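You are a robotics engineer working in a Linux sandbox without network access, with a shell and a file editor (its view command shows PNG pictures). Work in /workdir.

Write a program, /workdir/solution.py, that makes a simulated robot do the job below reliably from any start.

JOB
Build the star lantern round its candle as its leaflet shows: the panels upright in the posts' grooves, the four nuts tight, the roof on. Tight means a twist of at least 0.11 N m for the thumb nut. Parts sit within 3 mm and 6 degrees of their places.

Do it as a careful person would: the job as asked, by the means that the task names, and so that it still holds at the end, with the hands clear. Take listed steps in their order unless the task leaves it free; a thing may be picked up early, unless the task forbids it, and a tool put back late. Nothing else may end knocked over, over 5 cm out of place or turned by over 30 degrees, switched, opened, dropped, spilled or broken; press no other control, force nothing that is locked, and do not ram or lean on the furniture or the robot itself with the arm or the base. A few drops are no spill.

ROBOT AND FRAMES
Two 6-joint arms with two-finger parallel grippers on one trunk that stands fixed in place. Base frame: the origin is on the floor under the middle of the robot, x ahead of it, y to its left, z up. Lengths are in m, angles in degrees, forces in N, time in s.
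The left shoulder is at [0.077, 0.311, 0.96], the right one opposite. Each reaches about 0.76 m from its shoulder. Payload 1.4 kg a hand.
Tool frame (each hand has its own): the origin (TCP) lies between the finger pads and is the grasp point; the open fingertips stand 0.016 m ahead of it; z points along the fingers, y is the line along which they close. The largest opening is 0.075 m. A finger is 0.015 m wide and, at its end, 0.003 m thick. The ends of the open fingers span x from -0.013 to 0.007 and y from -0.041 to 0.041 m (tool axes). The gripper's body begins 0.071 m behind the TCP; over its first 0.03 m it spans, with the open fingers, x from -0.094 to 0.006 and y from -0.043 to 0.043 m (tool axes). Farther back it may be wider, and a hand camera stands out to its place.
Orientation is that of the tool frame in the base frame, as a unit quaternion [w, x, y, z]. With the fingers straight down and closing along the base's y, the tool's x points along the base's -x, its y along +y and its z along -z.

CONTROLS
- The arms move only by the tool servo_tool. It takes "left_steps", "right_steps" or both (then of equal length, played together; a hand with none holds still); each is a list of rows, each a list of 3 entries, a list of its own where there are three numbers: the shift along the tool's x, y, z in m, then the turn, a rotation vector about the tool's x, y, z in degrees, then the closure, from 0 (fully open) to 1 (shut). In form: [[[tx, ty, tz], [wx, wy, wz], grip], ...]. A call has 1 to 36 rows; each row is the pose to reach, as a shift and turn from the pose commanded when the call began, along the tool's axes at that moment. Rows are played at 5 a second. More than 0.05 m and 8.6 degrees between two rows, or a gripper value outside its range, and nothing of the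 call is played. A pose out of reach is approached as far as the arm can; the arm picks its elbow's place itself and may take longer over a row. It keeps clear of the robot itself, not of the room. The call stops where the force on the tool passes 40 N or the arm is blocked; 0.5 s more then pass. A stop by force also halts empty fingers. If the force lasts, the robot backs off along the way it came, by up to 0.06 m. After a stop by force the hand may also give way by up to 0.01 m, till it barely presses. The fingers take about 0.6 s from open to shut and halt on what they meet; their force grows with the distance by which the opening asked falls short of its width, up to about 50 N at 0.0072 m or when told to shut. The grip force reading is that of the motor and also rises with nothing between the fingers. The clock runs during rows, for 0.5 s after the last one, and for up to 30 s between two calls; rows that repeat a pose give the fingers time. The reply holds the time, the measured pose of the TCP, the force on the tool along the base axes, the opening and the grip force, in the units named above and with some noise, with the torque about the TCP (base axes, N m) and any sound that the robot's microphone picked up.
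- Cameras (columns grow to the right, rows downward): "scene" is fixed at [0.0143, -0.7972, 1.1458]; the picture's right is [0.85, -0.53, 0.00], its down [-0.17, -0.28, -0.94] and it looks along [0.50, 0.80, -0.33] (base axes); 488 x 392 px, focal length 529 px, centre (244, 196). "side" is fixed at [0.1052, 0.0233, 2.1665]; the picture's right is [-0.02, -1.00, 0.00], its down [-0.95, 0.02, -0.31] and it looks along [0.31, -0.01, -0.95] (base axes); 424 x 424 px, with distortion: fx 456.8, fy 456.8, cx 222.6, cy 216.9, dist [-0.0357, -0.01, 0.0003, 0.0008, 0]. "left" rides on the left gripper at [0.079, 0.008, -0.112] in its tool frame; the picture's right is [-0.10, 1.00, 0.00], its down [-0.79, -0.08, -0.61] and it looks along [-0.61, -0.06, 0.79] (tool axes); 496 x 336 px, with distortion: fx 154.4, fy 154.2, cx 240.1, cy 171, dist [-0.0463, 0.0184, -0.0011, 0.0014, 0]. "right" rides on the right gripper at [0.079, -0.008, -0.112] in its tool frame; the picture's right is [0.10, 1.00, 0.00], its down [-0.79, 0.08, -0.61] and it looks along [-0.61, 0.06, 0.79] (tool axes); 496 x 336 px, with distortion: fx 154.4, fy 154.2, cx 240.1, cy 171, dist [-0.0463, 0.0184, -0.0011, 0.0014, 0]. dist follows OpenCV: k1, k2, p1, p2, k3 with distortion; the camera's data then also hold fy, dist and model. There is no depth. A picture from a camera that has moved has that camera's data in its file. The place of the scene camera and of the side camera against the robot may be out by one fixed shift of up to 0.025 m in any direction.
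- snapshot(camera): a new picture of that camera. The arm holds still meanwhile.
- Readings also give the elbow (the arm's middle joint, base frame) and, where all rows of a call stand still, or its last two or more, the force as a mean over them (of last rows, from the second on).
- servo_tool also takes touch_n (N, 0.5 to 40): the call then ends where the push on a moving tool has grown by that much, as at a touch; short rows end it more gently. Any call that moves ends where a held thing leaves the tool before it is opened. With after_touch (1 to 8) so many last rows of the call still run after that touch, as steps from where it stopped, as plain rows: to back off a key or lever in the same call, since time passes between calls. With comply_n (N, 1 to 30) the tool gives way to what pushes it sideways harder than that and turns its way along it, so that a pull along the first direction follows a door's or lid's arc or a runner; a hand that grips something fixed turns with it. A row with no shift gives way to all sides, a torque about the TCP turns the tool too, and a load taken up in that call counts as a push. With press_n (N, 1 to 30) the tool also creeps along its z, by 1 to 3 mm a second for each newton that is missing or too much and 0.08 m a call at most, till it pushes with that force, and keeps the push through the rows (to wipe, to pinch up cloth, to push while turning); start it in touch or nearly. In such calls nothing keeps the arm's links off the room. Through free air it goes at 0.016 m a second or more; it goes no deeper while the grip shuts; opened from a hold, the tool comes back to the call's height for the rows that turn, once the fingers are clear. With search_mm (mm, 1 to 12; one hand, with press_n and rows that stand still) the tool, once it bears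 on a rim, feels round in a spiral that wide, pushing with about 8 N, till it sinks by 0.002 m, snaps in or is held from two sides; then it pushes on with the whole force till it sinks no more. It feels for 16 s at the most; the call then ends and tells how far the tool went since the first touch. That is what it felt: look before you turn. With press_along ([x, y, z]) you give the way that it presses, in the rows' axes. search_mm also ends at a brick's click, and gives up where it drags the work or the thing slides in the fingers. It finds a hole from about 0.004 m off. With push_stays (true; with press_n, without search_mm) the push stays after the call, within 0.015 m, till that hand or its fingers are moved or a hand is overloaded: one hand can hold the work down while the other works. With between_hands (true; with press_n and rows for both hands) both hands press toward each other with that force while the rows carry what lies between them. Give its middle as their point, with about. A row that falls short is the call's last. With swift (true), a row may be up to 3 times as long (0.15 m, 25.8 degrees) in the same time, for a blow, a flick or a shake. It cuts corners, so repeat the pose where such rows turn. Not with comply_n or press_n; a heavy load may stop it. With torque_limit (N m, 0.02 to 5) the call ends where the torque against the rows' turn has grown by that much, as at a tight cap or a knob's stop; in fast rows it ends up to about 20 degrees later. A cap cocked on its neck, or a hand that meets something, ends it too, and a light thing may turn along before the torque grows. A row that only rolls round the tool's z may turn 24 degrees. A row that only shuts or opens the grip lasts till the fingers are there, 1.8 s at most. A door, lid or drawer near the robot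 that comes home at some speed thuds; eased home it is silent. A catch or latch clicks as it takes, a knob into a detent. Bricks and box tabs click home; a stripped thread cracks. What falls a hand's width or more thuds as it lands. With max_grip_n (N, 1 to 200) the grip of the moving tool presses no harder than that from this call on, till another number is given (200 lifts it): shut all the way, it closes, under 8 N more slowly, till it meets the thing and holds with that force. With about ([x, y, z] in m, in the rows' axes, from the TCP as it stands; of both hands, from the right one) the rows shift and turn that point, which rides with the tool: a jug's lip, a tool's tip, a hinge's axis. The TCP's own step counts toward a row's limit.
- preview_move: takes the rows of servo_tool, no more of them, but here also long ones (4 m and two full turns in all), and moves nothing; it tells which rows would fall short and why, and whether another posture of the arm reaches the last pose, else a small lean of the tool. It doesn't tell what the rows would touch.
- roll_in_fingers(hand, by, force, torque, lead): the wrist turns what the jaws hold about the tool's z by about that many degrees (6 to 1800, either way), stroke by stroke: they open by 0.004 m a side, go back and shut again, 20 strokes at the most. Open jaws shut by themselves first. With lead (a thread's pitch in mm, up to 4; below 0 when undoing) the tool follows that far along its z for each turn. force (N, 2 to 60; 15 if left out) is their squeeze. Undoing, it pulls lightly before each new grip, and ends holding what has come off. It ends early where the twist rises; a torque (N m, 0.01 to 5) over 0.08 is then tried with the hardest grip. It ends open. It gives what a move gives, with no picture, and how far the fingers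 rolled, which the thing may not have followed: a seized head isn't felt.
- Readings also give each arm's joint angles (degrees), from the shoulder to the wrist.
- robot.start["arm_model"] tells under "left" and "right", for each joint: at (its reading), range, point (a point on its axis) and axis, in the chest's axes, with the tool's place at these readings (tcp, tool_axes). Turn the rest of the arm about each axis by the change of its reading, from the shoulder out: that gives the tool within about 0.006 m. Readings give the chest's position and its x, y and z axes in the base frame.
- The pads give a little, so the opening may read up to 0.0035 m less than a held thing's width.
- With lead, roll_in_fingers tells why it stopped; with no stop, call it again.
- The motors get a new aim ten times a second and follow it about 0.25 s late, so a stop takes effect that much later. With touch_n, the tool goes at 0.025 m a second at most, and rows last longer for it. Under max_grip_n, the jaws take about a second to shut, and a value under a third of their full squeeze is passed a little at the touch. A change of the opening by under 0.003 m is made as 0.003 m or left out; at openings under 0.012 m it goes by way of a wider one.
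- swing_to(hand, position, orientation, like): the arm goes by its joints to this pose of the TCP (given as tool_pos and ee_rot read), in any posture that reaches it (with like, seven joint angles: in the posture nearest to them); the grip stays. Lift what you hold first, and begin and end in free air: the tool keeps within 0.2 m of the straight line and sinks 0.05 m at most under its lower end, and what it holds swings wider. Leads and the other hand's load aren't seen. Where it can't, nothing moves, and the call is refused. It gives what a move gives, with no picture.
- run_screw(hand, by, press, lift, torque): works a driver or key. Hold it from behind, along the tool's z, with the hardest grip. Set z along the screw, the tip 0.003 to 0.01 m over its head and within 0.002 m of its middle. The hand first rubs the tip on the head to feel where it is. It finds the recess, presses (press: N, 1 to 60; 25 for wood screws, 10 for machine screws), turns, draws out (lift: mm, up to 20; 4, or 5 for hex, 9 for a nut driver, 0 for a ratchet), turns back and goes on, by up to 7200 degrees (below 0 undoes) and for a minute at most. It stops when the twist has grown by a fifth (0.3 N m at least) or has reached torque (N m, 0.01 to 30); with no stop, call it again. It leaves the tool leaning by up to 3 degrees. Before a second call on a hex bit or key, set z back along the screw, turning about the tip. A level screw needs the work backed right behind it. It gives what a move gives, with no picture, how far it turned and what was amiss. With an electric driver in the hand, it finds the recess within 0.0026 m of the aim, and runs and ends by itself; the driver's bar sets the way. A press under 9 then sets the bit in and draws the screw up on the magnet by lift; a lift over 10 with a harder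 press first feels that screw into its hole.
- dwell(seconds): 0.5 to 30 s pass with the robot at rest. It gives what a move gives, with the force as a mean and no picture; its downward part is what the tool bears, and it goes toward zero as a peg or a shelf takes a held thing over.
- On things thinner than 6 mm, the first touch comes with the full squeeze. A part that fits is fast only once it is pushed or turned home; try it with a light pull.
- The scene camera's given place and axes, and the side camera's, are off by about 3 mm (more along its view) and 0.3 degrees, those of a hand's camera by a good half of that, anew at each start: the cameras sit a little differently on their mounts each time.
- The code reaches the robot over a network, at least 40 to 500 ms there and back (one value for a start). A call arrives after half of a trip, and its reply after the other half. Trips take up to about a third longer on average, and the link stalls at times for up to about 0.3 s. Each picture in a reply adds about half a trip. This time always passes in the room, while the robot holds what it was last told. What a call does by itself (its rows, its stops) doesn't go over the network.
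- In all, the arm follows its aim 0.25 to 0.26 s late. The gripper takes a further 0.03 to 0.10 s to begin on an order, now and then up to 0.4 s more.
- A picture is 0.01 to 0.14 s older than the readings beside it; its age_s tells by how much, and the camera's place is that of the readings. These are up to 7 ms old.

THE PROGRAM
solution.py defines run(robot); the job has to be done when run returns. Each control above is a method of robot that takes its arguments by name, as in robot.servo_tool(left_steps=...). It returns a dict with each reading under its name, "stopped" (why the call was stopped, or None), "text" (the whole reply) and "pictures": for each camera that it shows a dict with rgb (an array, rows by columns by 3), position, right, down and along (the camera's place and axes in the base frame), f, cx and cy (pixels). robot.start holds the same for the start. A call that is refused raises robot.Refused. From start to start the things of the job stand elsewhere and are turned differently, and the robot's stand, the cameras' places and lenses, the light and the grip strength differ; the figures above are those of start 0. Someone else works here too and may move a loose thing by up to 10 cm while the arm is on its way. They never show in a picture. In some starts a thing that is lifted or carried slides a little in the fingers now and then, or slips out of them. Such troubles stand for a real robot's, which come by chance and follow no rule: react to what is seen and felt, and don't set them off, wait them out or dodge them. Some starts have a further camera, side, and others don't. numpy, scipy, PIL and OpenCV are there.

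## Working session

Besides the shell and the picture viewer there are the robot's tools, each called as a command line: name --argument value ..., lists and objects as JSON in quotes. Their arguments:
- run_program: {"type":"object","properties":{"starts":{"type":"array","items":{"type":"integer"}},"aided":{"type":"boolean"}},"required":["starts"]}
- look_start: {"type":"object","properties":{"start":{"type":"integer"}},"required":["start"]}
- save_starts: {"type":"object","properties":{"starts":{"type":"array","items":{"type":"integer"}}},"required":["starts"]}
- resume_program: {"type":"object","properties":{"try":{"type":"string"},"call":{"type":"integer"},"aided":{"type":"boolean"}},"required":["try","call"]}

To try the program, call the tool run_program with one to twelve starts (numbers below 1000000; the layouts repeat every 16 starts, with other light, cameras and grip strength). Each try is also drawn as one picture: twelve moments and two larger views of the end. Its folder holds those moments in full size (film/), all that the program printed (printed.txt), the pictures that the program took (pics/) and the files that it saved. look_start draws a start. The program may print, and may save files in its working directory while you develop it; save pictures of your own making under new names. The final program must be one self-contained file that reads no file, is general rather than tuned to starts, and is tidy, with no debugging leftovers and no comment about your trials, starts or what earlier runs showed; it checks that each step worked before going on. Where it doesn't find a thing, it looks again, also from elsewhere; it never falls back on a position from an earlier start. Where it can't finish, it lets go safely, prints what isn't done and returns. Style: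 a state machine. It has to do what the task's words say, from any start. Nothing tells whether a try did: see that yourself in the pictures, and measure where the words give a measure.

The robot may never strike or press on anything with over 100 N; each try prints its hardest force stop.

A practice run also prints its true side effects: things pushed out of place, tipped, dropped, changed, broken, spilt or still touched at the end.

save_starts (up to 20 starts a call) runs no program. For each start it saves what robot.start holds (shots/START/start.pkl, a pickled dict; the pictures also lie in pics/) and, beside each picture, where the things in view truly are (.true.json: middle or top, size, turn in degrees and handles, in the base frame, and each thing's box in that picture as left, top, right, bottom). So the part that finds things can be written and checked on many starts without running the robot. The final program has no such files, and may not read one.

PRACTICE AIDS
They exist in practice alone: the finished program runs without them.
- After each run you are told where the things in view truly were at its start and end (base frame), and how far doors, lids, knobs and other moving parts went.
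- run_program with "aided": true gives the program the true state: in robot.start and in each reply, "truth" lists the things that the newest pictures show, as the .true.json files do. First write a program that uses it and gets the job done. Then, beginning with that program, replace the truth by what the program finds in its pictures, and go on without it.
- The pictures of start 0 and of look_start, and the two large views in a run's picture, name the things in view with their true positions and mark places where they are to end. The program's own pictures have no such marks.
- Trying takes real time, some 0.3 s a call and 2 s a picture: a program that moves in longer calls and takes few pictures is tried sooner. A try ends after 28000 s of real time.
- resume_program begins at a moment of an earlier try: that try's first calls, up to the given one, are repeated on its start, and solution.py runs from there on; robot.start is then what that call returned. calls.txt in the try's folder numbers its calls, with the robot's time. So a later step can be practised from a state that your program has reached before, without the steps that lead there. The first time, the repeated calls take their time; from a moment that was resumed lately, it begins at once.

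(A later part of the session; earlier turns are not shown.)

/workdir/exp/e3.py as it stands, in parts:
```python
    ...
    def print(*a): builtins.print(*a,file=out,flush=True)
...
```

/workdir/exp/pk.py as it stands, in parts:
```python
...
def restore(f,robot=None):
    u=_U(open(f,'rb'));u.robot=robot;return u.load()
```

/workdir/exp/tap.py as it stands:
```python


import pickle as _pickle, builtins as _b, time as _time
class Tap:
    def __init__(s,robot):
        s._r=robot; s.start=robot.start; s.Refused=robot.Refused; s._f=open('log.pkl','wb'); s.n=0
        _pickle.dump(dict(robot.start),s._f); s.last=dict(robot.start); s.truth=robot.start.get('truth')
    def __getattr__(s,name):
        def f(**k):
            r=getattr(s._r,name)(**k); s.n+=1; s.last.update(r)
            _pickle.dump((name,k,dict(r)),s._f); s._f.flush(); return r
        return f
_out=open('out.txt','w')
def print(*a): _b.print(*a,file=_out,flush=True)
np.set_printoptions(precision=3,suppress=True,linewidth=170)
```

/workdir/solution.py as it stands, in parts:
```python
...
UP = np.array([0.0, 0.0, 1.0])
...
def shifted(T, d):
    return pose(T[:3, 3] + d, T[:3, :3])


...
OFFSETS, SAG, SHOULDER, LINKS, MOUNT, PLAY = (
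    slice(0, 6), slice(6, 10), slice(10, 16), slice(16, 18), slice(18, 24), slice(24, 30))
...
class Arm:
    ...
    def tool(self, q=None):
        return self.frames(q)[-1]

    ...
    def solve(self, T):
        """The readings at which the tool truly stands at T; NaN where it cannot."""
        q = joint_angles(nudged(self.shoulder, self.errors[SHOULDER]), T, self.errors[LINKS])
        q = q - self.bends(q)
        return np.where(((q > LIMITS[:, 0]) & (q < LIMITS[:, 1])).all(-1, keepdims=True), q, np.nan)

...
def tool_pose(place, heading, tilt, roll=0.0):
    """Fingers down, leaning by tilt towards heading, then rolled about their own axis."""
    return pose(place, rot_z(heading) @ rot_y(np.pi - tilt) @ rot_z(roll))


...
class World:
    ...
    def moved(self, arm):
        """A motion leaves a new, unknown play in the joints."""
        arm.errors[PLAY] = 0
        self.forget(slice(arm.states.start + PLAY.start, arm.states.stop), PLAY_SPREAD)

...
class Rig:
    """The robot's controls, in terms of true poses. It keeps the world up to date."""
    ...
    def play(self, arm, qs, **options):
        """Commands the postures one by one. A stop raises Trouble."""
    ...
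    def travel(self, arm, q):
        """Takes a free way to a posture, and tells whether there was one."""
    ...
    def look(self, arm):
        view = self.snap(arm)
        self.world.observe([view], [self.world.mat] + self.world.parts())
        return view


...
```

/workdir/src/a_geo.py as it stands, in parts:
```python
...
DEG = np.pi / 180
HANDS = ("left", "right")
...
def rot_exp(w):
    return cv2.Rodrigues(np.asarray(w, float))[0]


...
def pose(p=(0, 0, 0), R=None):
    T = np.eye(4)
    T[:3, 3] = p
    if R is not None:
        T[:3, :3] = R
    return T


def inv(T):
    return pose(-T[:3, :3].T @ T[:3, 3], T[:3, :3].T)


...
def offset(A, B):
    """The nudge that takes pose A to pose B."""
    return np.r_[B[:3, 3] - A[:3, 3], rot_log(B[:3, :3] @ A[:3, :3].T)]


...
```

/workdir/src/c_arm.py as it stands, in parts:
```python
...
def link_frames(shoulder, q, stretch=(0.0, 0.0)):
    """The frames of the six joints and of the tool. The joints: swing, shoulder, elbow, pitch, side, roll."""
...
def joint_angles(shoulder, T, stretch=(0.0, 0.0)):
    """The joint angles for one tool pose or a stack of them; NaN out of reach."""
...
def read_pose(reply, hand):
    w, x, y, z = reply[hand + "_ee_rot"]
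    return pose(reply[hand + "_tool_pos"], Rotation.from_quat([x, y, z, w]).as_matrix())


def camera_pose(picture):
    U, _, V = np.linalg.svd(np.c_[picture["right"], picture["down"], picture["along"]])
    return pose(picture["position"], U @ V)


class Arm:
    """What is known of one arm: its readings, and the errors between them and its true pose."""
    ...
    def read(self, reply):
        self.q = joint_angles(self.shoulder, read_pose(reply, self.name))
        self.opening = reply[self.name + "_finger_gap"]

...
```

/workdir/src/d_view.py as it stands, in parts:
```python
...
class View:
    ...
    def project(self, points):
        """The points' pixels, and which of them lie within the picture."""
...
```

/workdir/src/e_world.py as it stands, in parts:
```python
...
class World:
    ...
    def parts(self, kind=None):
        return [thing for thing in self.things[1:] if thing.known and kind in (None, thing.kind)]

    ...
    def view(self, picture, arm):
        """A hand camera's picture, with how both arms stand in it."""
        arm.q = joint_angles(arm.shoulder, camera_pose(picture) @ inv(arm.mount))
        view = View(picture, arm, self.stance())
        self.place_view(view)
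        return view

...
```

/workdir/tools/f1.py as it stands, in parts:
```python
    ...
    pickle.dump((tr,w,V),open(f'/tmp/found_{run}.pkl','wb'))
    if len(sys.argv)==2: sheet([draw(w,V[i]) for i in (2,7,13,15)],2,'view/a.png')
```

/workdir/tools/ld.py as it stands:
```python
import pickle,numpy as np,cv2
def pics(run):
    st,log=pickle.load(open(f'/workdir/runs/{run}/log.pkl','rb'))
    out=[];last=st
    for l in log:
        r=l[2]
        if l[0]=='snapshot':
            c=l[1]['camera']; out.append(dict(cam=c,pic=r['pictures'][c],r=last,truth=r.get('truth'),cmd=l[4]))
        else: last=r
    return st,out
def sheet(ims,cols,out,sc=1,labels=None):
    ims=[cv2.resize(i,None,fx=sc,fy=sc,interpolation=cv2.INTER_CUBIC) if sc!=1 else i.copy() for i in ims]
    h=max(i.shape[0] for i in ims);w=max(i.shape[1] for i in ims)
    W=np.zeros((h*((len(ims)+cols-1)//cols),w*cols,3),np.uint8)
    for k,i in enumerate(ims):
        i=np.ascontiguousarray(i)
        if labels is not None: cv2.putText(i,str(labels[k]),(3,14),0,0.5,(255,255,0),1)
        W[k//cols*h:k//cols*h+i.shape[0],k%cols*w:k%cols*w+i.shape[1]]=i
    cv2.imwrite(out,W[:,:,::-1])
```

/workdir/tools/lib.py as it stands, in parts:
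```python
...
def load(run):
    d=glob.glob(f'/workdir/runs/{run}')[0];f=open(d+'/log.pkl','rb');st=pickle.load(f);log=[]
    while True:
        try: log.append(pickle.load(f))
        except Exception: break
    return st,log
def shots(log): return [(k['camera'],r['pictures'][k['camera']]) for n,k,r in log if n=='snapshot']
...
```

```bash
cd /workdir && for s in 19 27; do grep -v ^guess runs/008_start$s/out.txt | cut -c1-170 | sed 's/  */ /g'; done
```

```text
calls 35
pose (0.41, 0.07, 0.98) [-34.334 19.918 80.884 51.122 -2.071 -1.915]
arrive [-1.55 -1.01 -1.92 0.44 0.31 0.04] lag [ 0.34 -0.29 0.08 -0.24 0.35 0.26] play [-0.2 0.03 -0.01 -0.03 0.03 -0.01]
arrive [ 1.79 1.42 -1.17 -0.18 0.21 0.24] lag [-0.07 -0.53 0.13 -0.1 0.06 0.21] play [-0.18 0.01 -0.01 -0. 0.03 0. ]
arrive [-0.78 -0.87 0.52 -0.12 -0.05 -0.23] lag [ 0.05 -0.38 0.02 0.02 -0.04 0.15] play [-0.14 0.03 0. -0.02 0.05 -0.01]
arrive [-0.5 0.18 0.42 0.1 0.03 -0.05] lag [ 0.09 -0.35 0.08 -0.13 0.03 0.11] play [-0.14 0.01 -0.02 -0.02 0. 0. ]
arrive [0.58 0.16 0.14 0.23 0.36 0.2 ] lag [ 0.04 -0.86 0.92 -0.84 0.1 0.24] play [-0.13 0. -0.01 0.01 0.01 0.02]
line [ 0.35 -0.27 1.36 -0.26 -0.39 -0.16] lag [ 0.02 -0.47 0.59 -0.33 -0.01 0.15] play [-0.11 0.02 -0.01 -0.01 -0.01 0.01]
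line [-0.5 0.85 1.41 -0.29 -0.49 -0.16] lag [-0.04 -0.17 0.23 -0.2 -0.02 0.05] play [-0.15 0.03 -0. -0.02 -0. -0.02]
line [-1.04 0.55 4.83 -0.4 -0.57 -0.29] lag [ 0.03 0.16 0.46 -0.55 0.02 0.07] play [-0.1 0.02 -0.01 -0.02 -0. -0.01]
line [-0.51 0.16 5.55 -0.42 -0.7 -0.32] lag [ 0.05 0.33 0.38 -0.55 0.02 0.07] play [-0.09 0.06 -0.01 -0.06 -0.01 -0.02]
pose (0.36, 0.15, 0.98) [-34.716 17.254 83.456 76.422 -2.07 71.342]
arrive [-1.1 -1.82 -0.83 -0.12 0.07 -0.09] lag [ 0.32 -0.85 0.74 -0.62 -0.03 0.43] play [-0.12 -0.04 -0.01 0.05 0.06 0. ]
arrive [ 0.43 0.77 0.97 -0.11 -0.17 -0.03] lag [ 0.18 -0.65 0.68 -0.53 -0. 0.26] play [-0.11 -0.04 -0.01 0.04 0.05 -0.02]
arrive [-0.62 0.85 -1.18 0.03 0.06 -0.03] lag [ 0.12 -0.47 0.17 -0.22 0.01 0.17] play [-0.12 -0.05 -0.01 0.04 0.03 -0.01]
arrive [-0.19 -0.14 -0.48 0.06 0.07 0.06] lag [ 0.16 -0.55 0.14 -0.16 0.04 0.28] play [-0.1 -0.05 -0.01 0.04 0.05 -0.02]
arrive [ 0.35 -0.27 0.59 0.13 -0.18 -0.2 ] lag [ 0.27 -0.54 0.23 -0.14 0.26 0.18] play [-0.08 -0.05 -0. 0.05 0.02 -0. ]
line [-0.79 0.17 1.5 -0.11 -0.07 -0.1 ] lag [ 0.31 -0.28 0.33 -0.36 -0.03 0.19] play [-0.09 -0.04 -0.01 0.03 0.01 -0. ]
line [-0.11 0.23 1.8 -0.2 -0.14 -0.04] lag [ 0.22 -0.16 0.26 -0.24 -0.01 0.13] play [-0.11 -0.04 -0.01 0.03 0.01 -0.02]
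line [ 0.93 1.88 5.03 -0.41 -0.44 -0.05] lag [-0.1 0.27 0.42 -0.47 -0.02 -0.2 ] play [-0.07 -0.04 -0.01 0.02 -0.02 -0.03]
line [ 1.67 1.05 4.55 -0.39 -0.44 -0.05] lag [-0.04 0.2 0.43 -0.44 0. -0.18] play [-0.03 -0.01 0. -0. -0. -0.04]
pose (0.4, 0.0, 0.99) [-38. 25.746 71.554 54.593 -0.161 -42.949]
arrive [-1.2 -0.4 0.24 -0.14 0.19 -0.19] lag [ 0.31 -0.46 0.15 -0.17 0.01 0.14] play [-0.17 0.03 -0.01 -0.03 -0.02 0.01]
arrive [0.03 0.36 0.44 0.26 0.05 0.35] lag [ 0.37 -0.58 0.5 -0.55 0.36 0.44] play [-0.18 -0. -0.01 0. -0.04 0.01]
arrive [ 1.09 0.08 -0.38 -0.14 -0.05 -0.28] lag [ 0.21 -0.7 0.53 -0.32 0.13 0.08] play [-0.17 0.01 -0. -0.01 -0.04 -0. ]
arrive [-0.9 0.99 0.38 -0.21 -0.06 0.41] lag [ 0.16 -0.13 -0.29 0.16 0.18 0.46] play [-0.16 0. -0. -0. -0.01 0.01]
arrive [-0.45 -0.18 0.36 0.21 -0.03 -0.23] lag [ 0.27 -0.22 -0.03 -0.08 0.31 0.27] play [-0.14 -0. -0.02 -0.01 -0.02 0.01]
line [0.71 1.61 1. 0.03 0.26 0.06] lag [ 0.01 -0.4 0.53 -0.61 0.17 0.13] play [-0.15 -0.02 -0.01 0.02 -0.05 0. ]
line [ 0.91 1.23 -0.31 0.16 0.25 -0.04] lag [-0.02 -0.46 0.37 -0.44 0.2 0.1 ] play [-0.13 -0. -0.02 -0. -0.04 0.02]
line [ 0.91 1.43 1.31 0.04 0.11 -0.04] lag [ 0.01 -0.31 0.47 -0.6 0.19 0.09] play [-0.1 0.04 -0.01 -0.03 -0.06 0.01]
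line [ 1.49 1.42 5.24 -0.27 -0.37 -0.04] lag [-0.04 0.27 0.38 -0.53 0.17 0.08] play [-0.13 0.03 -0. -0.03 -0.07 -0.02]
nut 95 0.14270007404278803
nut 97 0.14072207288607366
nut 100 0.1415594194320722
nut 102 0.14015837723838154
cup 105 0.14210940452021809
cup 107 0.1422555935163805
candle 110 0.1412094299780373
candle 112 0.14136160707398357
base 115 0.1502992396149439
base 117 0.1529600708154403
post 120 0.14186169824397343
post 122 0.16640753875890016
calls 35
pose (0.41, 0.07, 0.98) [-31.271 20.022 82.309 55.166 1.236 0.927]
arrive [-0.66 -1.52 -2.97 0.23 0.36 0.15] lag [ 0.25 -0.46 0.05 -0.03 0.16 0.37] play [-0.17 0.03 -0.03 -0.06 -0.03 0.07]
arrive [-0.67 -0.77 0.2 0.2 0.13 0.02] lag [ 0.44 -0.65 0.4 -0.42 0.33 0.51] play [-0.16 0.02 -0.01 -0.03 -0.01 0.05]
arrive [-0.23 -0.16 1.54 -0.27 -0.18 0.07] lag [ 0.43 -0.36 0.27 -0.29 0.23 0.61] play [-0.17 0.02 -0.02 -0.04 -0.03 0.04]
arrive [-0.53 1.21 0.33 0.1 0.03 -0.16] lag [ 0.34 -0.2 0.13 -0.41 0.18 0.36] play [-0.15 0. -0.02 -0.03 -0.01 0.05]
arrive [ 0.45 0.2 -0.47 -0.22 -0.08 0.04] lag [ 0.22 -0.09 -0.18 -0.03 0.02 0.35] play [-0.16 0.01 -0.02 -0.02 -0.01 0.03]
line [-0.25 0.75 -0.51 -0.08 -0. 0.05] lag [ 0.13 0.08 -0.44 0.11 -0.05 0.37] play [-0.12 0.01 -0.01 -0.01 -0.01 0.04]
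line [ 0.36 0.49 1.2 -0.25 -0.18 0.04] lag [ 0.15 0.16 -0.23 0.03 -0.05 0.37] play [-0.08 -0. -0.02 -0.01 -0.01 0.06]
line [ 1.96 0.16 6.31 -0.33 -0.41 0.02] lag [ 0.01 0.17 0.85 -0.83 -0.06 0.18] play [-0.12 -0.01 -0. 0.02 -0.01 0.04]
line [ 1.31 0.29 5.63 -0.33 -0.52 -0.08] lag [ 0.02 0.45 0.27 -0.39 -0.05 0.18] play [-0.1 -0.07 0.01 0.09 -0.03 0.03]
pose (0.36, 0.15, 0.98) [-31.65 17.359 84.877 80.343 1.07 73.912]
arrive [ 1.63 -0.63 -0.17 0.09 -0.06 -0.15] lag [ 0.22 -0.46 0.23 -0.09 0.13 0.2 ] play [-0.04 -0.01 -0.04 -0.05 -0.01 0.02]
arrive [-0.18 -0.08 0.3 0.11 0.08 0.01] lag [ 0.27 -0.57 0.42 -0.31 0.17 0.26] play [-0.06 -0.02 -0.04 -0.03 -0.01 0.01]
arrive [-0.07 0.21 -0.5 -0.14 0.03 -0.09] lag [ 0.18 -0.48 0.2 -0.14 0.02 0.08] play [-0.06 -0.04 -0.04 0. -0. 0.01]
arrive [-0.34 1.04 1.02 -0.02 -0.16 0.17] lag [ 0.1 -0.19 0.03 -0.14 0.09 0.16] play [-0.07 -0.04 -0.04 -0.01 -0.01 0. ]
arrive [-0.55 -0.09 0.2 0.25 0.03 0.01] lag [ 0.25 -0.27 0.13 -0.33 0.27 0.32] play [-0.07 -0.03 -0.03 -0. 0. 0.01]
line [ 0.04 -0.1 0.62 -0.27 -0.21 0. ] lag [ 0.3 0.07 -0.15 -0.04 0.14 0.4 ] play [-0.03 -0.02 -0.03 0. 0. 0. ]
line [ 0.88 0.04 1.09 -0.39 -0.44 0. ] lag [ 0.17 0.08 -0.03 -0.01 0.13 0.25] play [-0.07 -0.04 -0.03 0.01 -0.01 0. ]
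line [ 1.32 0.32 3.45 -0.59 -0.74 -0.15] lag [ 0.13 0.41 0.16 -0.21 0.15 0.16] play [-0.02 -0.03 -0.01 0.04 -0.01 -0. ]
line [ 0.65 0.38 3.28 -0.59 -0.74 -0.15] lag [ 0.18 0.64 -0.15 -0.14 0.14 0.15] play [ 0.04 -0.03 0.01 0.05 -0.07 -0. ]
pose (0.4, 0.0, 0.99) [-34.97 25.673 73.053 58.745 3.18 -40.142]
arrive [-0.82 -0.31 -0.58 0.06 0.13 0.01] lag [ 0.34 -0.29 0.05 -0.39 0.28 0.43] play [-0.16 -0.04 -0.02 0.03 -0.06 -0.07]
arrive [ 0.44 -1.09 0.87 -0.15 -0.13 -0.1 ] lag [ 0.39 -0.38 0.31 -0.37 0.22 0.41] play [-0.17 -0.02 -0.02 0.01 -0.05 -0.08]
arrive [ 1.22 0.33 -0.42 -0.05 0.14 0.1 ] lag [ 0.22 -0.64 0.59 -0.48 0.07 0.4 ] play [-0.14 -0.03 -0.01 0.03 -0.06 -0.06]
arrive [-1.08 -0.98 -0.21 0.11 -0.13 -0.17] lag [ 0.46 -0.56 0.42 -0.36 0.24 0.39] play [-0.17 0.02 -0.01 -0.03 -0.04 -0.06]
arrive [ 1.03 1.61 0.85 -0.15 -0.23 0.03] lag [ 0.21 -0.27 0.1 -0.08 0.16 0.19] play [-0.15 0.02 0. 0. -0.06 -0.04]
line [ 0.14 0.67 1.69 -0.11 -0.15 -0.21] lag [ 0.1 -0.03 0.08 -0.11 0.11 -0.04] play [ 0. -0.02 -0.02 -0. -0.04 -0.03]
line [ 0.29 1.05 1.67 -0.02 -0.02 -0.09] lag [ 0.14 -0.05 0.3 -0.44 0.12 -0.04] play [ 0.03 0.03 0. -0.02 -0.05 -0.03]
line [ 0.54 0.49 4.27 -0.24 -0.25 -0.1 ] lag [ 0.04 0.1 0.54 -0.57 0.1 -0.02] play [-0.05 0. -0.01 -0. -0.06 -0. ]
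line [ 1.55 0.3 5.79 -0.35 -0.47 -0.08] lag [ 0.05 0.22 0.62 -0.52 0.12 -0.03] play [-0.05 -0.03 0.01 0.03 -0.03 0.02]
nut 95 0.14282785153929672
nut 97 0.14215748892372362
nut 100 0.14697824181179162
nut 102 0.1446417840024912
cup 105 0.14121661123061155
cup 107 0.13954365132498053
candle 110 0.14445752133974687
candle 112 0.14175849455009248
base 115 0.15623133698076327
base 117 0.15339685594129687
post 120 0.17064543434591223
post 123 0.2140984271635499
```

```bash
cd /workdir && cat > tools/m1.py <<'EOF'
exec(open('/workdir/tools/lib.py').read())
st,log=load(sys.argv[1]);a=Arm('left',st,0)
print({k:v for k,v in log[36][2].items() if k.startswith('left') or k in('t',)})
for i,(n,k,r) in enumerate(log[:66]):
    if n=='servo_tool' and 'left_steps' in k:
        Ts=[a.aim@pose(x[0],rot_exp(np.array(x[1])*DEG)) for x in k['left_steps']];a.aim=Ts[-1];a.read(r);qc=joint_angles(a.shoulder,a.aim);last=r;qs=joint_angles(a.shoulder,np.array(Ts))
    if n=='snapshot' and i>35:
        q=joint_angles(a.shoulder,camera_pose(r['pictures']['left'])@inv(a.mount))
        j=np.array(last['left_joint angles'])
        print(i,len(qs),'dir',np.degrees(qs[-1]-qs[-min(6,len(qs))]).round(1),'lag',np.degrees(qc-q).round(2),'pic-read mm',(offset(read_pose(last,'left'),link_frames(a.shoulder,q)[-1])*([1e3]*3+[57]*3)).round(2))
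EOF
python tools/m1.py 008_start19 | sed 's/  */ /g'; cat exp/e3.py | head -50
```

```text
{'t': 105.7, 'left_tool_pos': [0.4213, 0.0566, 0.9865], 'left_ee_rot': [0.233, 0.267, 0.934, -0.056], 'left_contact_force': [1.7, -2.1, 1.7], 'left_moment': [0.0, -0.01, 0.0], 'left_finger_gap': 0.075, 'left_grip_force': 0.1, 'left_joint angles': [34.6, 20.2, 0.0, 80.8, 51.4, 92.4, 2.1], 'left_elbow': [0.152, 0.2369, 1.208], "left joints allow a turn about the tool's z of": [120.0, -120.0]}
37 6 dir [ 1.1 -1.3 1.2 -1. 0.6 0.9] lag [ 0.3 -0.27 0.12 -0.26 0.28 0.27] pic-read mm [ 0.12 0.02 0.37 -0.08 -0. 0.02]
39 6 dir [ 1.1 -1.3 1.2 -1. 0.6 0.9] lag [-0.06 -0.53 0.15 -0.07 0.09 0.27] pic-read mm [ 0.16 -0.14 0.16 -0.03 -0.05 0.06]
41 6 dir [ 1.1 -1.3 1.2 -1. 0.6 0.9] lag [ 0.05 -0.35 0.06 0.02 -0.03 0.22] pic-read mm [ 0.13 -0.09 0.43 -0.06 -0.05 0.07]
43 6 dir [ 1.1 -1.3 1.2 -1. 0.6 0.9] lag [ 0.06 -0.19 -0.08 -0.01 -0.05 0.14] pic-read mm [-0.2 0.1 0.4 -0.13 -0.05 0.02]
45 6 dir [ 1.1 -1.3 1.2 -1. 0.6 0.9] lag [ 0.06 -0.73 0.74 -0.65 0.08 0.28] pic-read mm [-0.11 -0.31 0.22 -0.12 -0.1 0. ]
47 3 dir [-0. -0.3 0.9 -0.8 0. 0.1] lag [ 0.02 -0.47 0.59 -0.33 -0.01 0.15] pic-read mm [-0.09 -0.17 0.16 -0.09 -0.01 0.03]
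49 3 dir [-0. -0. 0.9 -0.9 -0. -0. ] lag [-0.04 -0.17 0.23 -0.2 -0.02 0.05] pic-read mm [ 0.16 -0.33 0.41 -0.07 0.01 -0.01]
51 8 dir [-0. 0.3 3.3 -3.6 -0. -0. ] lag [ 0.03 0.16 0.46 -0.55 0.02 0.07] pic-read mm [ 0.24 -0.29 0.19 -0.07 -0.1 0.09]
53 12 dir [-0. 0.8 2.4 -3.2 -0. -0. ] lag [ 0.05 0.33 0.38 -0.55 0.02 0.07] pic-read mm [-0.2 -0.1 0.33 -0.1 -0.05 0.1 ]
56 6 dir [ 1.1 -1.3 1.2 -1. 0.6 0.9] lag [ 0.37 -0.75 0.66 -0.62 -0.19 0.51] pic-read mm [-0.77 -0.46 0.14 -0.15 0.07 0.01]
58 6 dir [ 1.1 -1.3 1.2 -1. 0.6 0.9] lag [ 0.19 -0.58 0.67 -0.6 -0.18 0.28] pic-read mm [-0.67 -0.26 0.18 -0.13 0.12 0. ]
60 6 dir [ 1.1 -1.3 1.2 -1. 0.6 0.9] lag [ 0.14 -0.38 0.14 -0.23 -0.21 0.24] pic-read mm [-0.61 -0.49 0.2 -0.21 0.08 0.03]
62 6 dir [ 1.1 -1.3 1.2 -1. 0.6 0.9] lag [ 0.19 -0.48 0.08 -0.19 -0.06 0.32] pic-read mm [-0.62 -0.16 0.03 -0.07 0.08 0.01]
64 6 dir [ 1.1 -1.3 1.2 -1. 0.6 0.9] lag [ 0.28 -0.53 0.32 -0.23 0.03 0.31] pic-read mm [-0.51 -0.54 0.24 -0.2 0.13 0.1 ]
def run(robot):
    g=Rig(robot)
    out=open('out.txt','w')
    import builtins
    global print
    def print(*a): builtins.print(*a,file=out,flush=True)
    def quat(R): q=Ro.from_matrix(R).as_quat(); return [q[3],q[0],q[1],q[2]]
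    def rep(tag,h='right'):
        pm,Rm=pose_of(g.r,h); p,R=g.cmd[h]
        print(tag,'t',g.r['t'],'err',((pm-p)*1e3).round(1),'dq',np.degrees(ik(h,pm,Rm)-ik(h,p,R)).round(2),g.r[h+'_contact_force'],g.r['stopped'])
    try:
        h='right'; p=np.array([.42,-.15,.9]);R=orient(22,10)
        r=g.call('swing_to',hand=h,position=p.tolist(),orientation=quat(R)); g.cmd[h]=(p,R); print(r['text']); rep('swing')
        for k in range(3): g.call('dwell',seconds=.5); rep('dwell')
        for hold in (0,4):
          for d in [(3,0,0),(1,0,0),(1,0,0),(1,0,0),(-3,0,0),(-1,0,0),(-1,0,0),(-1,0,0)]:
            p=p+np.array(d)*1e-3; g.move(h,p,R,hold=hold,quiet=True); rep('step%d %s'%(hold,d))
            if hold==0: g.call('dwell',seconds=.5); rep('      dwell')
        r=g.call('swing_to',hand=h,position=p.tolist(),orientation=quat(R)); rep('swing0')
        rng=np.random.default_rng(0)
        def rows(qs):
            p0,Ra=g.cmd[h];o=[]
            for q in qs:
                pi,Ri=fk(h,q);o.append([(Ra.T@(pi-p0)).tolist(),Ro.from_matrix(Ra.T@Ri).as_rotvec(degrees=True).tolist(),g.grip[h]])
            g.cmd[h]=(pi,Ri); g.call('servo_tool',right_steps=o)
        for k in range(6):
            p=p+rng.normal(size=3)*.002;q=ik(h,p,R);a=np.radians([.3,.6,.6,.5,.3,.4])*np.array([1,1,-1,1,1,1])
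            rows([q+a*s for s in(1.3,-1.1,.9,-.75,.6,-.45,.3,-.15,0)]); rep('dither')
        for k in range(6):
            p=p+rng.normal(size=3)*.002;q=ik(h,p,R);a=np.radians([.3,.6,.6,.5,.3,.4])*np.array([1,1,-1,1,1,1])
            rows([q+a*s for s in(-2,-2,-1.5,-1,-.5,0,0.3,.6,.6)]); g.cmd[h+'0']=g.cmd[h]; c=g.cmd[h]; g.cmd[h]=(p,R); rep('oneway'); g.cmd[h]=c
        # slow straight descent
        p=np.array([.40,-.12,.80]);R=orient(28,10)
        g.move(h,p,R,grip=1,quiet=True); rep('above')
        for z in (.775,.770,.767,.765,.763,.761,.759,.757,.755,.752,.749,.755,.761,.767,.775):
            g.move(h,[.40,-.12,z],R,hold=3,quiet=True); rep('z%.3f'%z)
        r=g.move(h,[.40,-.12,.750],R,step=.003,touch_n=4,quiet=True); print(r['text'][-700:]); print(pose_of(r,h)[0]); g.call('dwell',seconds=.5); rep('dwell')
        g.move(h,g.cmd[h][0]+[0,0,.03],R,quiet=True); rep('up')
        # pictures of the gripper
        g.move(h,[.36,-.05,.93],orient(40,0),grip=0,joint=True,quiet=True)
        g.move('left',[.33,.11,.93],orient(-75,35),joint=True)
        for gr in (0,1):
          for az in ((-60,-30,0,30,60,90,120,150) if gr==0 else (135,90,45,0,-45)):
            Rr=orient(az,0); g.move(h,np.array([.38,-.07,.93])+Rr@[.044,0,0],Rr,grip=gr,joint=True,hold=2); g.snap('left'); g.snap('scene')
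        g.snap('right')
        for gr in (.9,.7,.5,.25):
            g.move(h,*g.cmd[h],grip=gr,hold=2); g.snap('right')
    finally:
        g.save()
```

```bash
cd /workdir && sed 's/  */ /g' runs/005_start18/out.txt | grep -E "^(swing|dwell|step| dwell|dither|oneway|z0|above)" | cut -c1-110 | head -75
```

```text
swing t 1.1 err [-0.4 1.4 3. ] dq [ 0.1 -0.41 -0.09 0.16 -0.17 0.35] [-3.9, -1.0, 0.6] None
dwell t 2.3 err [-0.1 0.3 2.8] dq [-0.02 -0.3 -0.2 0.3 -0.1 0.22] [-1.2, -0.3, 0.7] None
dwell t 3.5 err [-0.1 0.3 2.7] dq [-0.02 -0.3 -0.18 0.28 -0.1 0.22] [-1.0, -0.4, 0.1] None
dwell t 4.7 err [-0.1 0.3 2.7] dq [-0.02 -0.3 -0.18 0.28 -0.1 0.22] [-0.4, 0.1, 1.1] None
step0 (3, 0, 0) t 5.7 err [-1.6 0.5 0.7] dq [ 0.11 -0.27 0.25 0.08 -0.01 0.35] [-5.2, -1.8, -1.9] None
 dwell t 6.9 err [-1.6 0.5 0.7] dq [ 0.11 -0.27 0.25 0.08 -0.01 0.35] [-1.9, -1.1, -0.8] None
step0 (1, 0, 0) t 7.8 err [-1.7 0.7 0.5] dq [ 0.14 -0.27 0.29 0.03 -0.01 0.38] [-8.2, -2.7, -1.7] None
 dwell t 9.1 err [-1.5 1. 0.9] dq [ 0.14 -0.34 0.31 -0.05 -0.11 0.28] [-2.1, -1.0, -0.1] None
step0 (1, 0, 0) t 10.0 err [-1.1 0.6 0.6] dq [ 0.11 -0.26 0.26 -0.06 0.01 0.34] [-2.4, -0.9, -1.3] None
 dwell t 11.2 err [-1.1 0.6 0.6] dq [ 0.11 -0.26 0.26 -0.06 0.01 0.34] [-2.2, -0.6, -0.4] None
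step0 (1, 0, 0) t 12.2 err [-0.3 1.3 0.4] dq [ 0.16 -0.13 0.11 -0.15 0.04 0.4 ] [-3.9, -1.7, -1.3] None
 dwell t 13.4 err [-0.3 1.4 0.5] dq [ 0.18 -0.13 0.08 -0.12 0.04 0.41] [-2.6, -1.1, -0.1] None
step0 (-3, 0, 0) t 14.3 err [ 0.1 1.8 -1.4] dq [ 0.25 0.31 -0.14 -0.09 0.1 0.25] [8.2, 2.0, 0.0] None
 dwell t 15.5 err [ 0.5 1. -1.8] dq [ 0.11 0.45 -0.26 -0. 0.06 0.23] [2.2, 1.8, 0.4] None
step0 (-1, 0, 0) t 16.5 err [ 1.5 1. -1.8] dq [ 0.05 0.65 -0.57 0.1 0.06 0.17] [2.6, 1.4, 0.6] None
 dwell t 17.7 err [ 1.5 1. -1.8] dq [ 0.05 0.65 -0.57 0.1 0.06 0.17] [1.5, 1.1, 0.0] None
step0 (-1, 0, 0) t 18.6 err [ 0.6 0.6 -2.2] dq [ 0.03 0.66 -0.49 0.24 0.01 0.16] [1.5, 1.1, 0.5] None
 dwell t 19.9 err [ 0.6 0.6 -2.3] dq [ 0.03 0.67 -0.47 0.22 0.01 0.16] [1.7, 0.4, 0.6] None
step0 (-1, 0, 0) t 20.8 err [ 0.1 -0.7 -1.7] dq [-0.11 0.43 -0.24 0.23 -0.02 0.02] [2.0, 0.6, 1.4] None
 dwell t 22.0 err [ 0.1 -0.7 -1.7] dq [-0.11 0.43 -0.24 0.23 -0.02 0.02] [3.1, 0.8, 0.3] None
step4 (3, 0, 0) t 23.8 err [-0.9 0.1 0.8] dq [ 0.08 -0.25 0.19 0.02 0.11 0.31] [-3.3, 0.2, -0.7] None
step4 (1, 0, 0) t 25.5 err [-0.2 0.6 0.2] dq [ 0.06 -0.06 0.04 -0.04 -0. 0.3 ] [-2.5, -0.1, -0.4] None
step4 (1, 0, 0) t 27.2 err [-1.1 0.6 0.2] dq [ 0.11 -0.24 0.32 -0.14 0.01 0.34] [-3.0, -0.4, -1.6] None
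step4 (1, 0, 0) t 29.0 err [-0.3 1.2 0.2] dq [ 0.14 -0.03 -0.01 -0.03 0.01 0.38] [-1.8, 0.1, -0.9] None
step4 (-3, 0, 0) t 30.7 err [ 0.3 0.9 -1.8] dq [ 0.1 0.5 -0.34 0.14 0.04 0.22] [2.5, 1.8, -0.4] None
step4 (-1, 0, 0) t 32.4 err [-0.4 0.2 -1.6] dq [ 0.04 0.29 -0.06 0.07 0.03 0.17] [1.5, 0.7, 0.3] None
step4 (-1, 0, 0) t 34.2 err [ 0.6 0.2 -1.6] dq [-0.01 0.5 -0.38 0.18 0.02 0.11] [1.4, 1.0, 1.0] None
step4 (-1, 0, 0) t 35.9 err [-0.5 -0.2 -2. ] dq [-0.02 0.47 -0.23 0.29 -0.03 0.1 ] [2.8, 1.6, 0.3] None
swing0 t 36.8 err [-0.5 -0.2 -2. ] dq [-0.02 0.47 -0.23 0.29 -0.03 0.1 ] [1.4, 1.0, 1.0] None
dither t 39.4 err [-0.2 -0.4 -0.7] dq [-0.08 0.12 -0.02 0.07 -0.09 -0.06] [-1.6, 0.0, -1.1] None
dither t 41.9 err [-0.2 0.2 -1.4] dq [ 0.02 0.1 0.18 -0.22 -0.05 0.03] [0.3, 0.1, 0.0] None
dither t 44.5 err [ 0.4 -0.2 0.8] dq [-0.02 0.01 -0.2 0.15 0.09 0.1 ] [-0.6, -0.3, 0.3] None
dither t 47.0 err [-0.2 -0.6 -0.8] dq [-0.1 -0.02 0.21 -0.14 -0.06 0.03] [-0.6, 0.1, -0.8] None
dither t 49.5 err [ 0.6 -0.6 -0.7] dq [-0.13 0.16 -0.08 -0.03 -0.08 -0.11] [1.2, 1.0, 0.0] None
dither t 52.1 err [-0. 0.1 -0.3] dq [-0.02 0.06 -0.04 0.02 -0.04 0.22] [-0.9, -0.1, -0.7] None
oneway t 54.6 err [0.5 0.1 0.9] dq [-0.14 0.07 -0.31 0.25 -0.29 0.01] [-1.6, -0.7, -0.1] None
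oneway t 57.1 err [ 0.1 -0.1 1.4] dq [ 0.04 -0.2 -0.03 0.08 0.09 -0.21] [-1.8, -1.1, -0.7] None
oneway t 59.7 err [-0.1 -0. -0. ] dq [-0.05 -0.09 0.14 -0.13 -0.16 -0.14] [-1.2, -1.0, -0.5] None
oneway t 62.2 err [ 0.2 -0.6 1.7] dq [-0.2 -0.3 0.05 0.04 -0.26 -0.05] [-2.1, -1.0, 0.2] None
oneway t 64.8 err [ 0.2 -0.3 -0.1] dq [-0.01 -0.12 0.21 -0.24 0.1 -0. ] [-1.4, -0.8, -0.2] None
oneway t 67.3 err [0.1 0.1 0.8] dq [-0.06 -0.09 -0.05 0.05 -0.14 0.07] [1.0, -0.4, 0.5] None
above t 68.6 err [ 1.7 -1.6 3.2] dq [-0.43 -0.48 -0.04 0.2 -0.16 0.29] [0.6, 0.8, 2.1] None
z0.775 t 70.2 err [ 0.8 -0.3 2. ] dq [-0.18 -0.12 -0.34 0.5 -0.11 0.32] [-0.5, -1.0, 0.8] None
z0.770 t 71.7 err [0.9 0.1 2.7] dq [-0.13 -0.17 -0.45 0.67 -0.1 0.36] [-0.5, -0.6, 0.7] None
z0.767 t 73.2 err [0.5 0. 2.8] dq [-0.13 -0.18 -0.47 0.8 -0.13 0.37] [-0.8, -0.6, 0.1] None
z0.765 t 74.8 err [1.5 0.6 2.9] dq [-0.13 -0.18 -0.49 0.57 -0.19 0.23] [-0.1, 0.0, 0.3] None
z0.763 t 76.3 err [2. 0.9 3.1] dq [-0.12 -0.2 -0.53 0.51 -0.16 0.24] [0.2, -0.9, 1.3] None
z0.761 t 78.0 err [2.1 1. 4.6] dq [-0.11 -0.38 -0.63 0.79 -0.16 0.25] [-0.6, 0.1, 1.5] None
z0.759 t 79.5 err [2.3 0.6 6.1] dq [-0.15 -0.48 -0.88 1.29 -0.07 0.34] [-0.9, -2.4, 2.9] None
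z0.757 t 81.0 err [2.2 0.8 8.1] dq [-0.11 -0.75 -0.95 1.62 -0.08 0.24] [-1.1, -0.9, 4.7] None
z0.755 t 82.6 err [ 2.2 0.8 10.1] dq [-0.1 -1.11 -0.87 1.79 -0.05 0.25] [0.6, -0.7, 4.4] None
z0.752 t 84.1 err [ 2.3 0.6 12.9] dq [-0.14 -1.51 -0.95 2.27 -0.05 0.32] [-0.3, -0.2, 7.2] None
z0.749 t 85.7 err [ 2.3 0.6 15.7] dq [-0.15 -1.81 -1.2 2.94 -0.07 0.34] [-2.3, -1.5, 8.5] None
z0.755 t 87.2 err [ 2.4 0.4 10. ] dq [-0.17 -1.1 -0.86 1.77 -0.05 0.29] [-1.2, -0.3, 4.7] None
z0.761 t 88.7 err [2.5 0.3 4.3] dq [-0.19 -0.31 -0.66 0.79 -0.06 0.27] [-0.3, 0.2, 2.9] None
z0.767 t 90.3 err [ 2.4 -0.1 -1.5] dq [-0.25 0.5 -0.5 -0.08 -0.09 0.25] [0.9, 0.4, -0.3] None
z0.775 t 91.8 err [ 0.4 -1.4 -4.5] dq [-0.25 0.74 -0.07 -0.39 -0.08 -0.01] [0.9, 0.8, -2.4] None
dwell t 94.8 err [ 0.1 -0.2 0.1] dq [-0.03 -0.01 -0. 0.02 -0.01 -0.03] [2.4, 1.4, -1.0] None
```

```bash
cd /workdir && cat > exp/e6.py <<'EOF'
def run(robot):
    robot=Tap(robot);w,V=restore('/workdir/runs/008_start19/state.pkl');rig=Rig(robot,w)
    arm=w.arms[0];rng=np.random.default_rng(0);sc=[1e3]*3+[57.3]*3
    A=np.array([.3,.6,-.6,.5,.3,.4])*DEG;B=np.array([.5,.6,-.6,.5,.3,.45])*DEG
    alt=lambda a:np.array(a)*(-1)**np.arange(len(a))
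    var={'old':np.outer(alt([1.3,1.1,.9,.75,.6,.45,.3,.15,0]),A),
         'long':np.outer(alt(np.r_[np.linspace(1.4,.3,14),0]),B),
         'big':np.outer(alt(np.r_[np.linspace(2,.3,12),0]),B),
         'same':np.outer(alt(np.r_[np.linspace(1.4,.3,14),0]),np.abs(B)*[1,1,1,1,1,1])}
    R={}
    for p,tilt,roll in (((.41,.07,.96),25,0),((.38,.12,.96),0,80)):
        T0=tool_pose(p,np.arctan2(p[1]-.3,p[0]-.06),tilt*DEG,roll*DEG);rig.travel(arm,arm.solve(T0))
        for name,D in var.items():
            for k in range(6):
                T=shifted(T0,rng.normal(0,.001,3));q=arm.solve(T);w.moved(arm)
                rig.play(arm,list(q+D));e=offset(T,arm.tool())*sc;rig.look(arm);pl=np.degrees(arm.errors[PLAY][0]);w.moved(arm)
                e2=offset(T,arm.tool())*sc
                T2=shifted(T,-UP*.006);q2=arm.solve(T2);n=len(D);u=np.minimum(np.arange(1,n+1)/(n*.5),1)[:,None]
                if k%2:
                    rig.play(arm,list(q+u*(q2-q)+D*.8));e3=offset(T2,arm.tool())*sc
                else: e3=np.full(6,np.nan)
                R.setdefault(name,[]).append(np.r_[e[:3],pl,e2[:3]-e[:3],e3[:3]])
    for name,r in R.items():
        r=np.array(r);print(name,'mean',np.nanmean(r,0).round(2),'\n   sd',np.nanstd(r,0).round(2),'\n play',r[:,3].round(2))
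EOF
cat src/[a-y]_*.py exp/pk.py exp/tap.py exp/e6.py > solution.py; sed -n 33,37p runs/008_start19/calls.txt | cut -c1-150
```

```text
33 67.5 s servo_tool
34 67.6 s snapshot
35 70.9 s servo_tool
36 103.9 s servo_tool
37 105.7 s servo_tool
```

resume_program --try "008_start19" --call 35 --aided true

```text
start 19: the program ran to its end; ended at 323 s after 122 calls; force stops 0; side effects: none; picture: runs/009_start19/film.png
truly, at the start (base frame, m): lantern base middle [0.522, 0.017, 0.807], turned -17.0 degrees; candle cup middle [0.299, 0.091, 0.755], turned -144.0 degrees; battery candle middle [0.393, 0.315, 0.769], turned 117.0 degrees; grooved post middle [0.464, 0.177, 0.791], turned -89.0 degrees; star panel middle [0.461, 0.287, 0.793], turned -89.0 degrees; grooved post middle [0.465, 0.117, 0.791], turned 1.0 degrees; star panel middle [0.503, 0.287, 0.793], turned -89.0 degrees; grooved post middle [0.539, 0.178, 0.791], turned -89.0 degrees; star panel middle [0.545, 0.288, 0.793], turned -89.0 degrees; grooved post middle [0.54, 0.118, 0.791], turned -179.0 degrees; star panel middle [0.587, 0.289, 0.793], turned -89.0 degrees; top frame middle [0.563, -0.302, 0.762], turned -89.0 degrees; lantern roof middle [0.329, -0.203, 0.771], turned 108.0 degrees; thumb nut middle [0.335, -0.317, 0.757], turned 55.0 degrees; thumb nut middle [0.471, -0.131, 0.757], turned -86.0 degrees; thumb nut middle [0.468, -0.215, 0.757], turned 101.0 degrees
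truly, at the end (base frame, m): lantern base middle [0.522, 0.017, 0.807], turned -17.0 degrees; candle cup middle [0.299, 0.091, 0.755], turned -144.0 degrees; battery candle middle [0.393, 0.315, 0.769], turned 117.0 degrees; grooved post middle [0.464, 0.177, 0.791], turned -89.0 degrees; star panel middle [0.461, 0.287, 0.793], turned -89.0 degrees; grooved post middle [0.465, 0.117, 0.791], turned 1.0 degrees; star panel middle [0.503, 0.287, 0.793], turned -89.0 degrees; grooved post middle [0.539, 0.178, 0.791], turned -89.0 degrees; star panel middle [0.545, 0.288, 0.793], turned -89.0 degrees; grooved post middle [0.54, 0.118, 0.791], turned -179.0 degrees; star panel middle [0.587, 0.289, 0.793], turned -89.0 degrees; top frame middle [0.563, -0.302, 0.762], turned -89.0 degrees; lantern roof middle [0.329, -0.203, 0.771], turned 108.0 degrees; thumb nut middle [0.335, -0.317, 0.757], turned 55.0 degrees; thumb nut middle [0.471, -0.131, 0.757], turned -86.0 degrees; thumb nut middle [0.468, -0.215, 0.757], turned 101.0 degrees
```

```bash
cd /workdir; cat runs/009*/out.txt | sed 's/  */ /g'
cat > tools/z1.py <<'EOF'
exec(open('/workdir/tools/lib.py').read())
ims=[]
for run in ('008_start19','008_start27'):
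    w,V=restore(f'/workdir/runs/{run}/state.pkl');st,log=load(run);S=shots(log)[-12:]
    T=w.parts('nut')[:2]+w.parts('cup')+w.parts('candle')+[w.base]+w.parts('post')[:1]
    for i,(c,p) in enumerate(S):
        a=w.arms[HANDS.index(c)];w.moved(a);v=w.view(p,a);t=T[i//2];uv=v.project(t.middle)[0];h={'nut':20,'base':80,'post':50}.get(t.kind,40)
        ims.append(cv2.resize(cv2.getRectSubPix(v.rgb,(2*h,2*h),tuple(map(float,uv))),(320,320),interpolation=cv2.INTER_CUBIC))
sheet(ims,6,'view/a.png')
EOF
python tools/z1.py
```

```text
old mean [-0.2 0.49 -0.62 -0.01 -0.24 -0.33 0.22 0.12 0.13 0.64] 
 sd [0.5 0.59 0.81 0.05 0.39 0.15 0.17 0.63 0.4 0.79] 
 play [ 0.01 -0.03 -0.09 -0.03 0.03 -0.07 0.02 0.08 -0.03 0.05 -0.01 -0.04]
long mean [-0.3 0.16 -0.29 -0.04 -0.31 -0.35 0.25 -0.13 0.38 -0.37] 
 sd [0.31 0.47 0.75 0.07 0.43 0.28 0.16 0.4 0.45 0.9 ] 
 play [-0.19 -0.15 -0.06 0. -0. 0.04 0.01 -0.06 -0.03 -0.06 -0.05 0.09]
big mean [-0.06 0.09 -0.29 -0.04 -0.31 -0.35 0.27 -0.18 0.36 -0.78] 
 sd [0.42 0.61 0.74 0.08 0.4 0.24 0.16 0.5 0.7 0.65] 
 play [-0.05 0.03 0. -0.17 -0.04 -0.18 0.09 -0.09 0.05 -0.04 -0.02 -0. ]
same mean [ 0.07 0.36 -0.68 -0.03 -0.36 -0.32 0.22 0.29 -0.02 -0.8 ] 
 sd [0.63 0.68 1.14 0.09 0.33 0.3 0.14 0.76 0.59 1.03] 
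 play [ 0. -0.02 -0.17 -0.19 -0.1 -0.04 0.03 0.08 0.02 -0.1 0.03 0.07]
```

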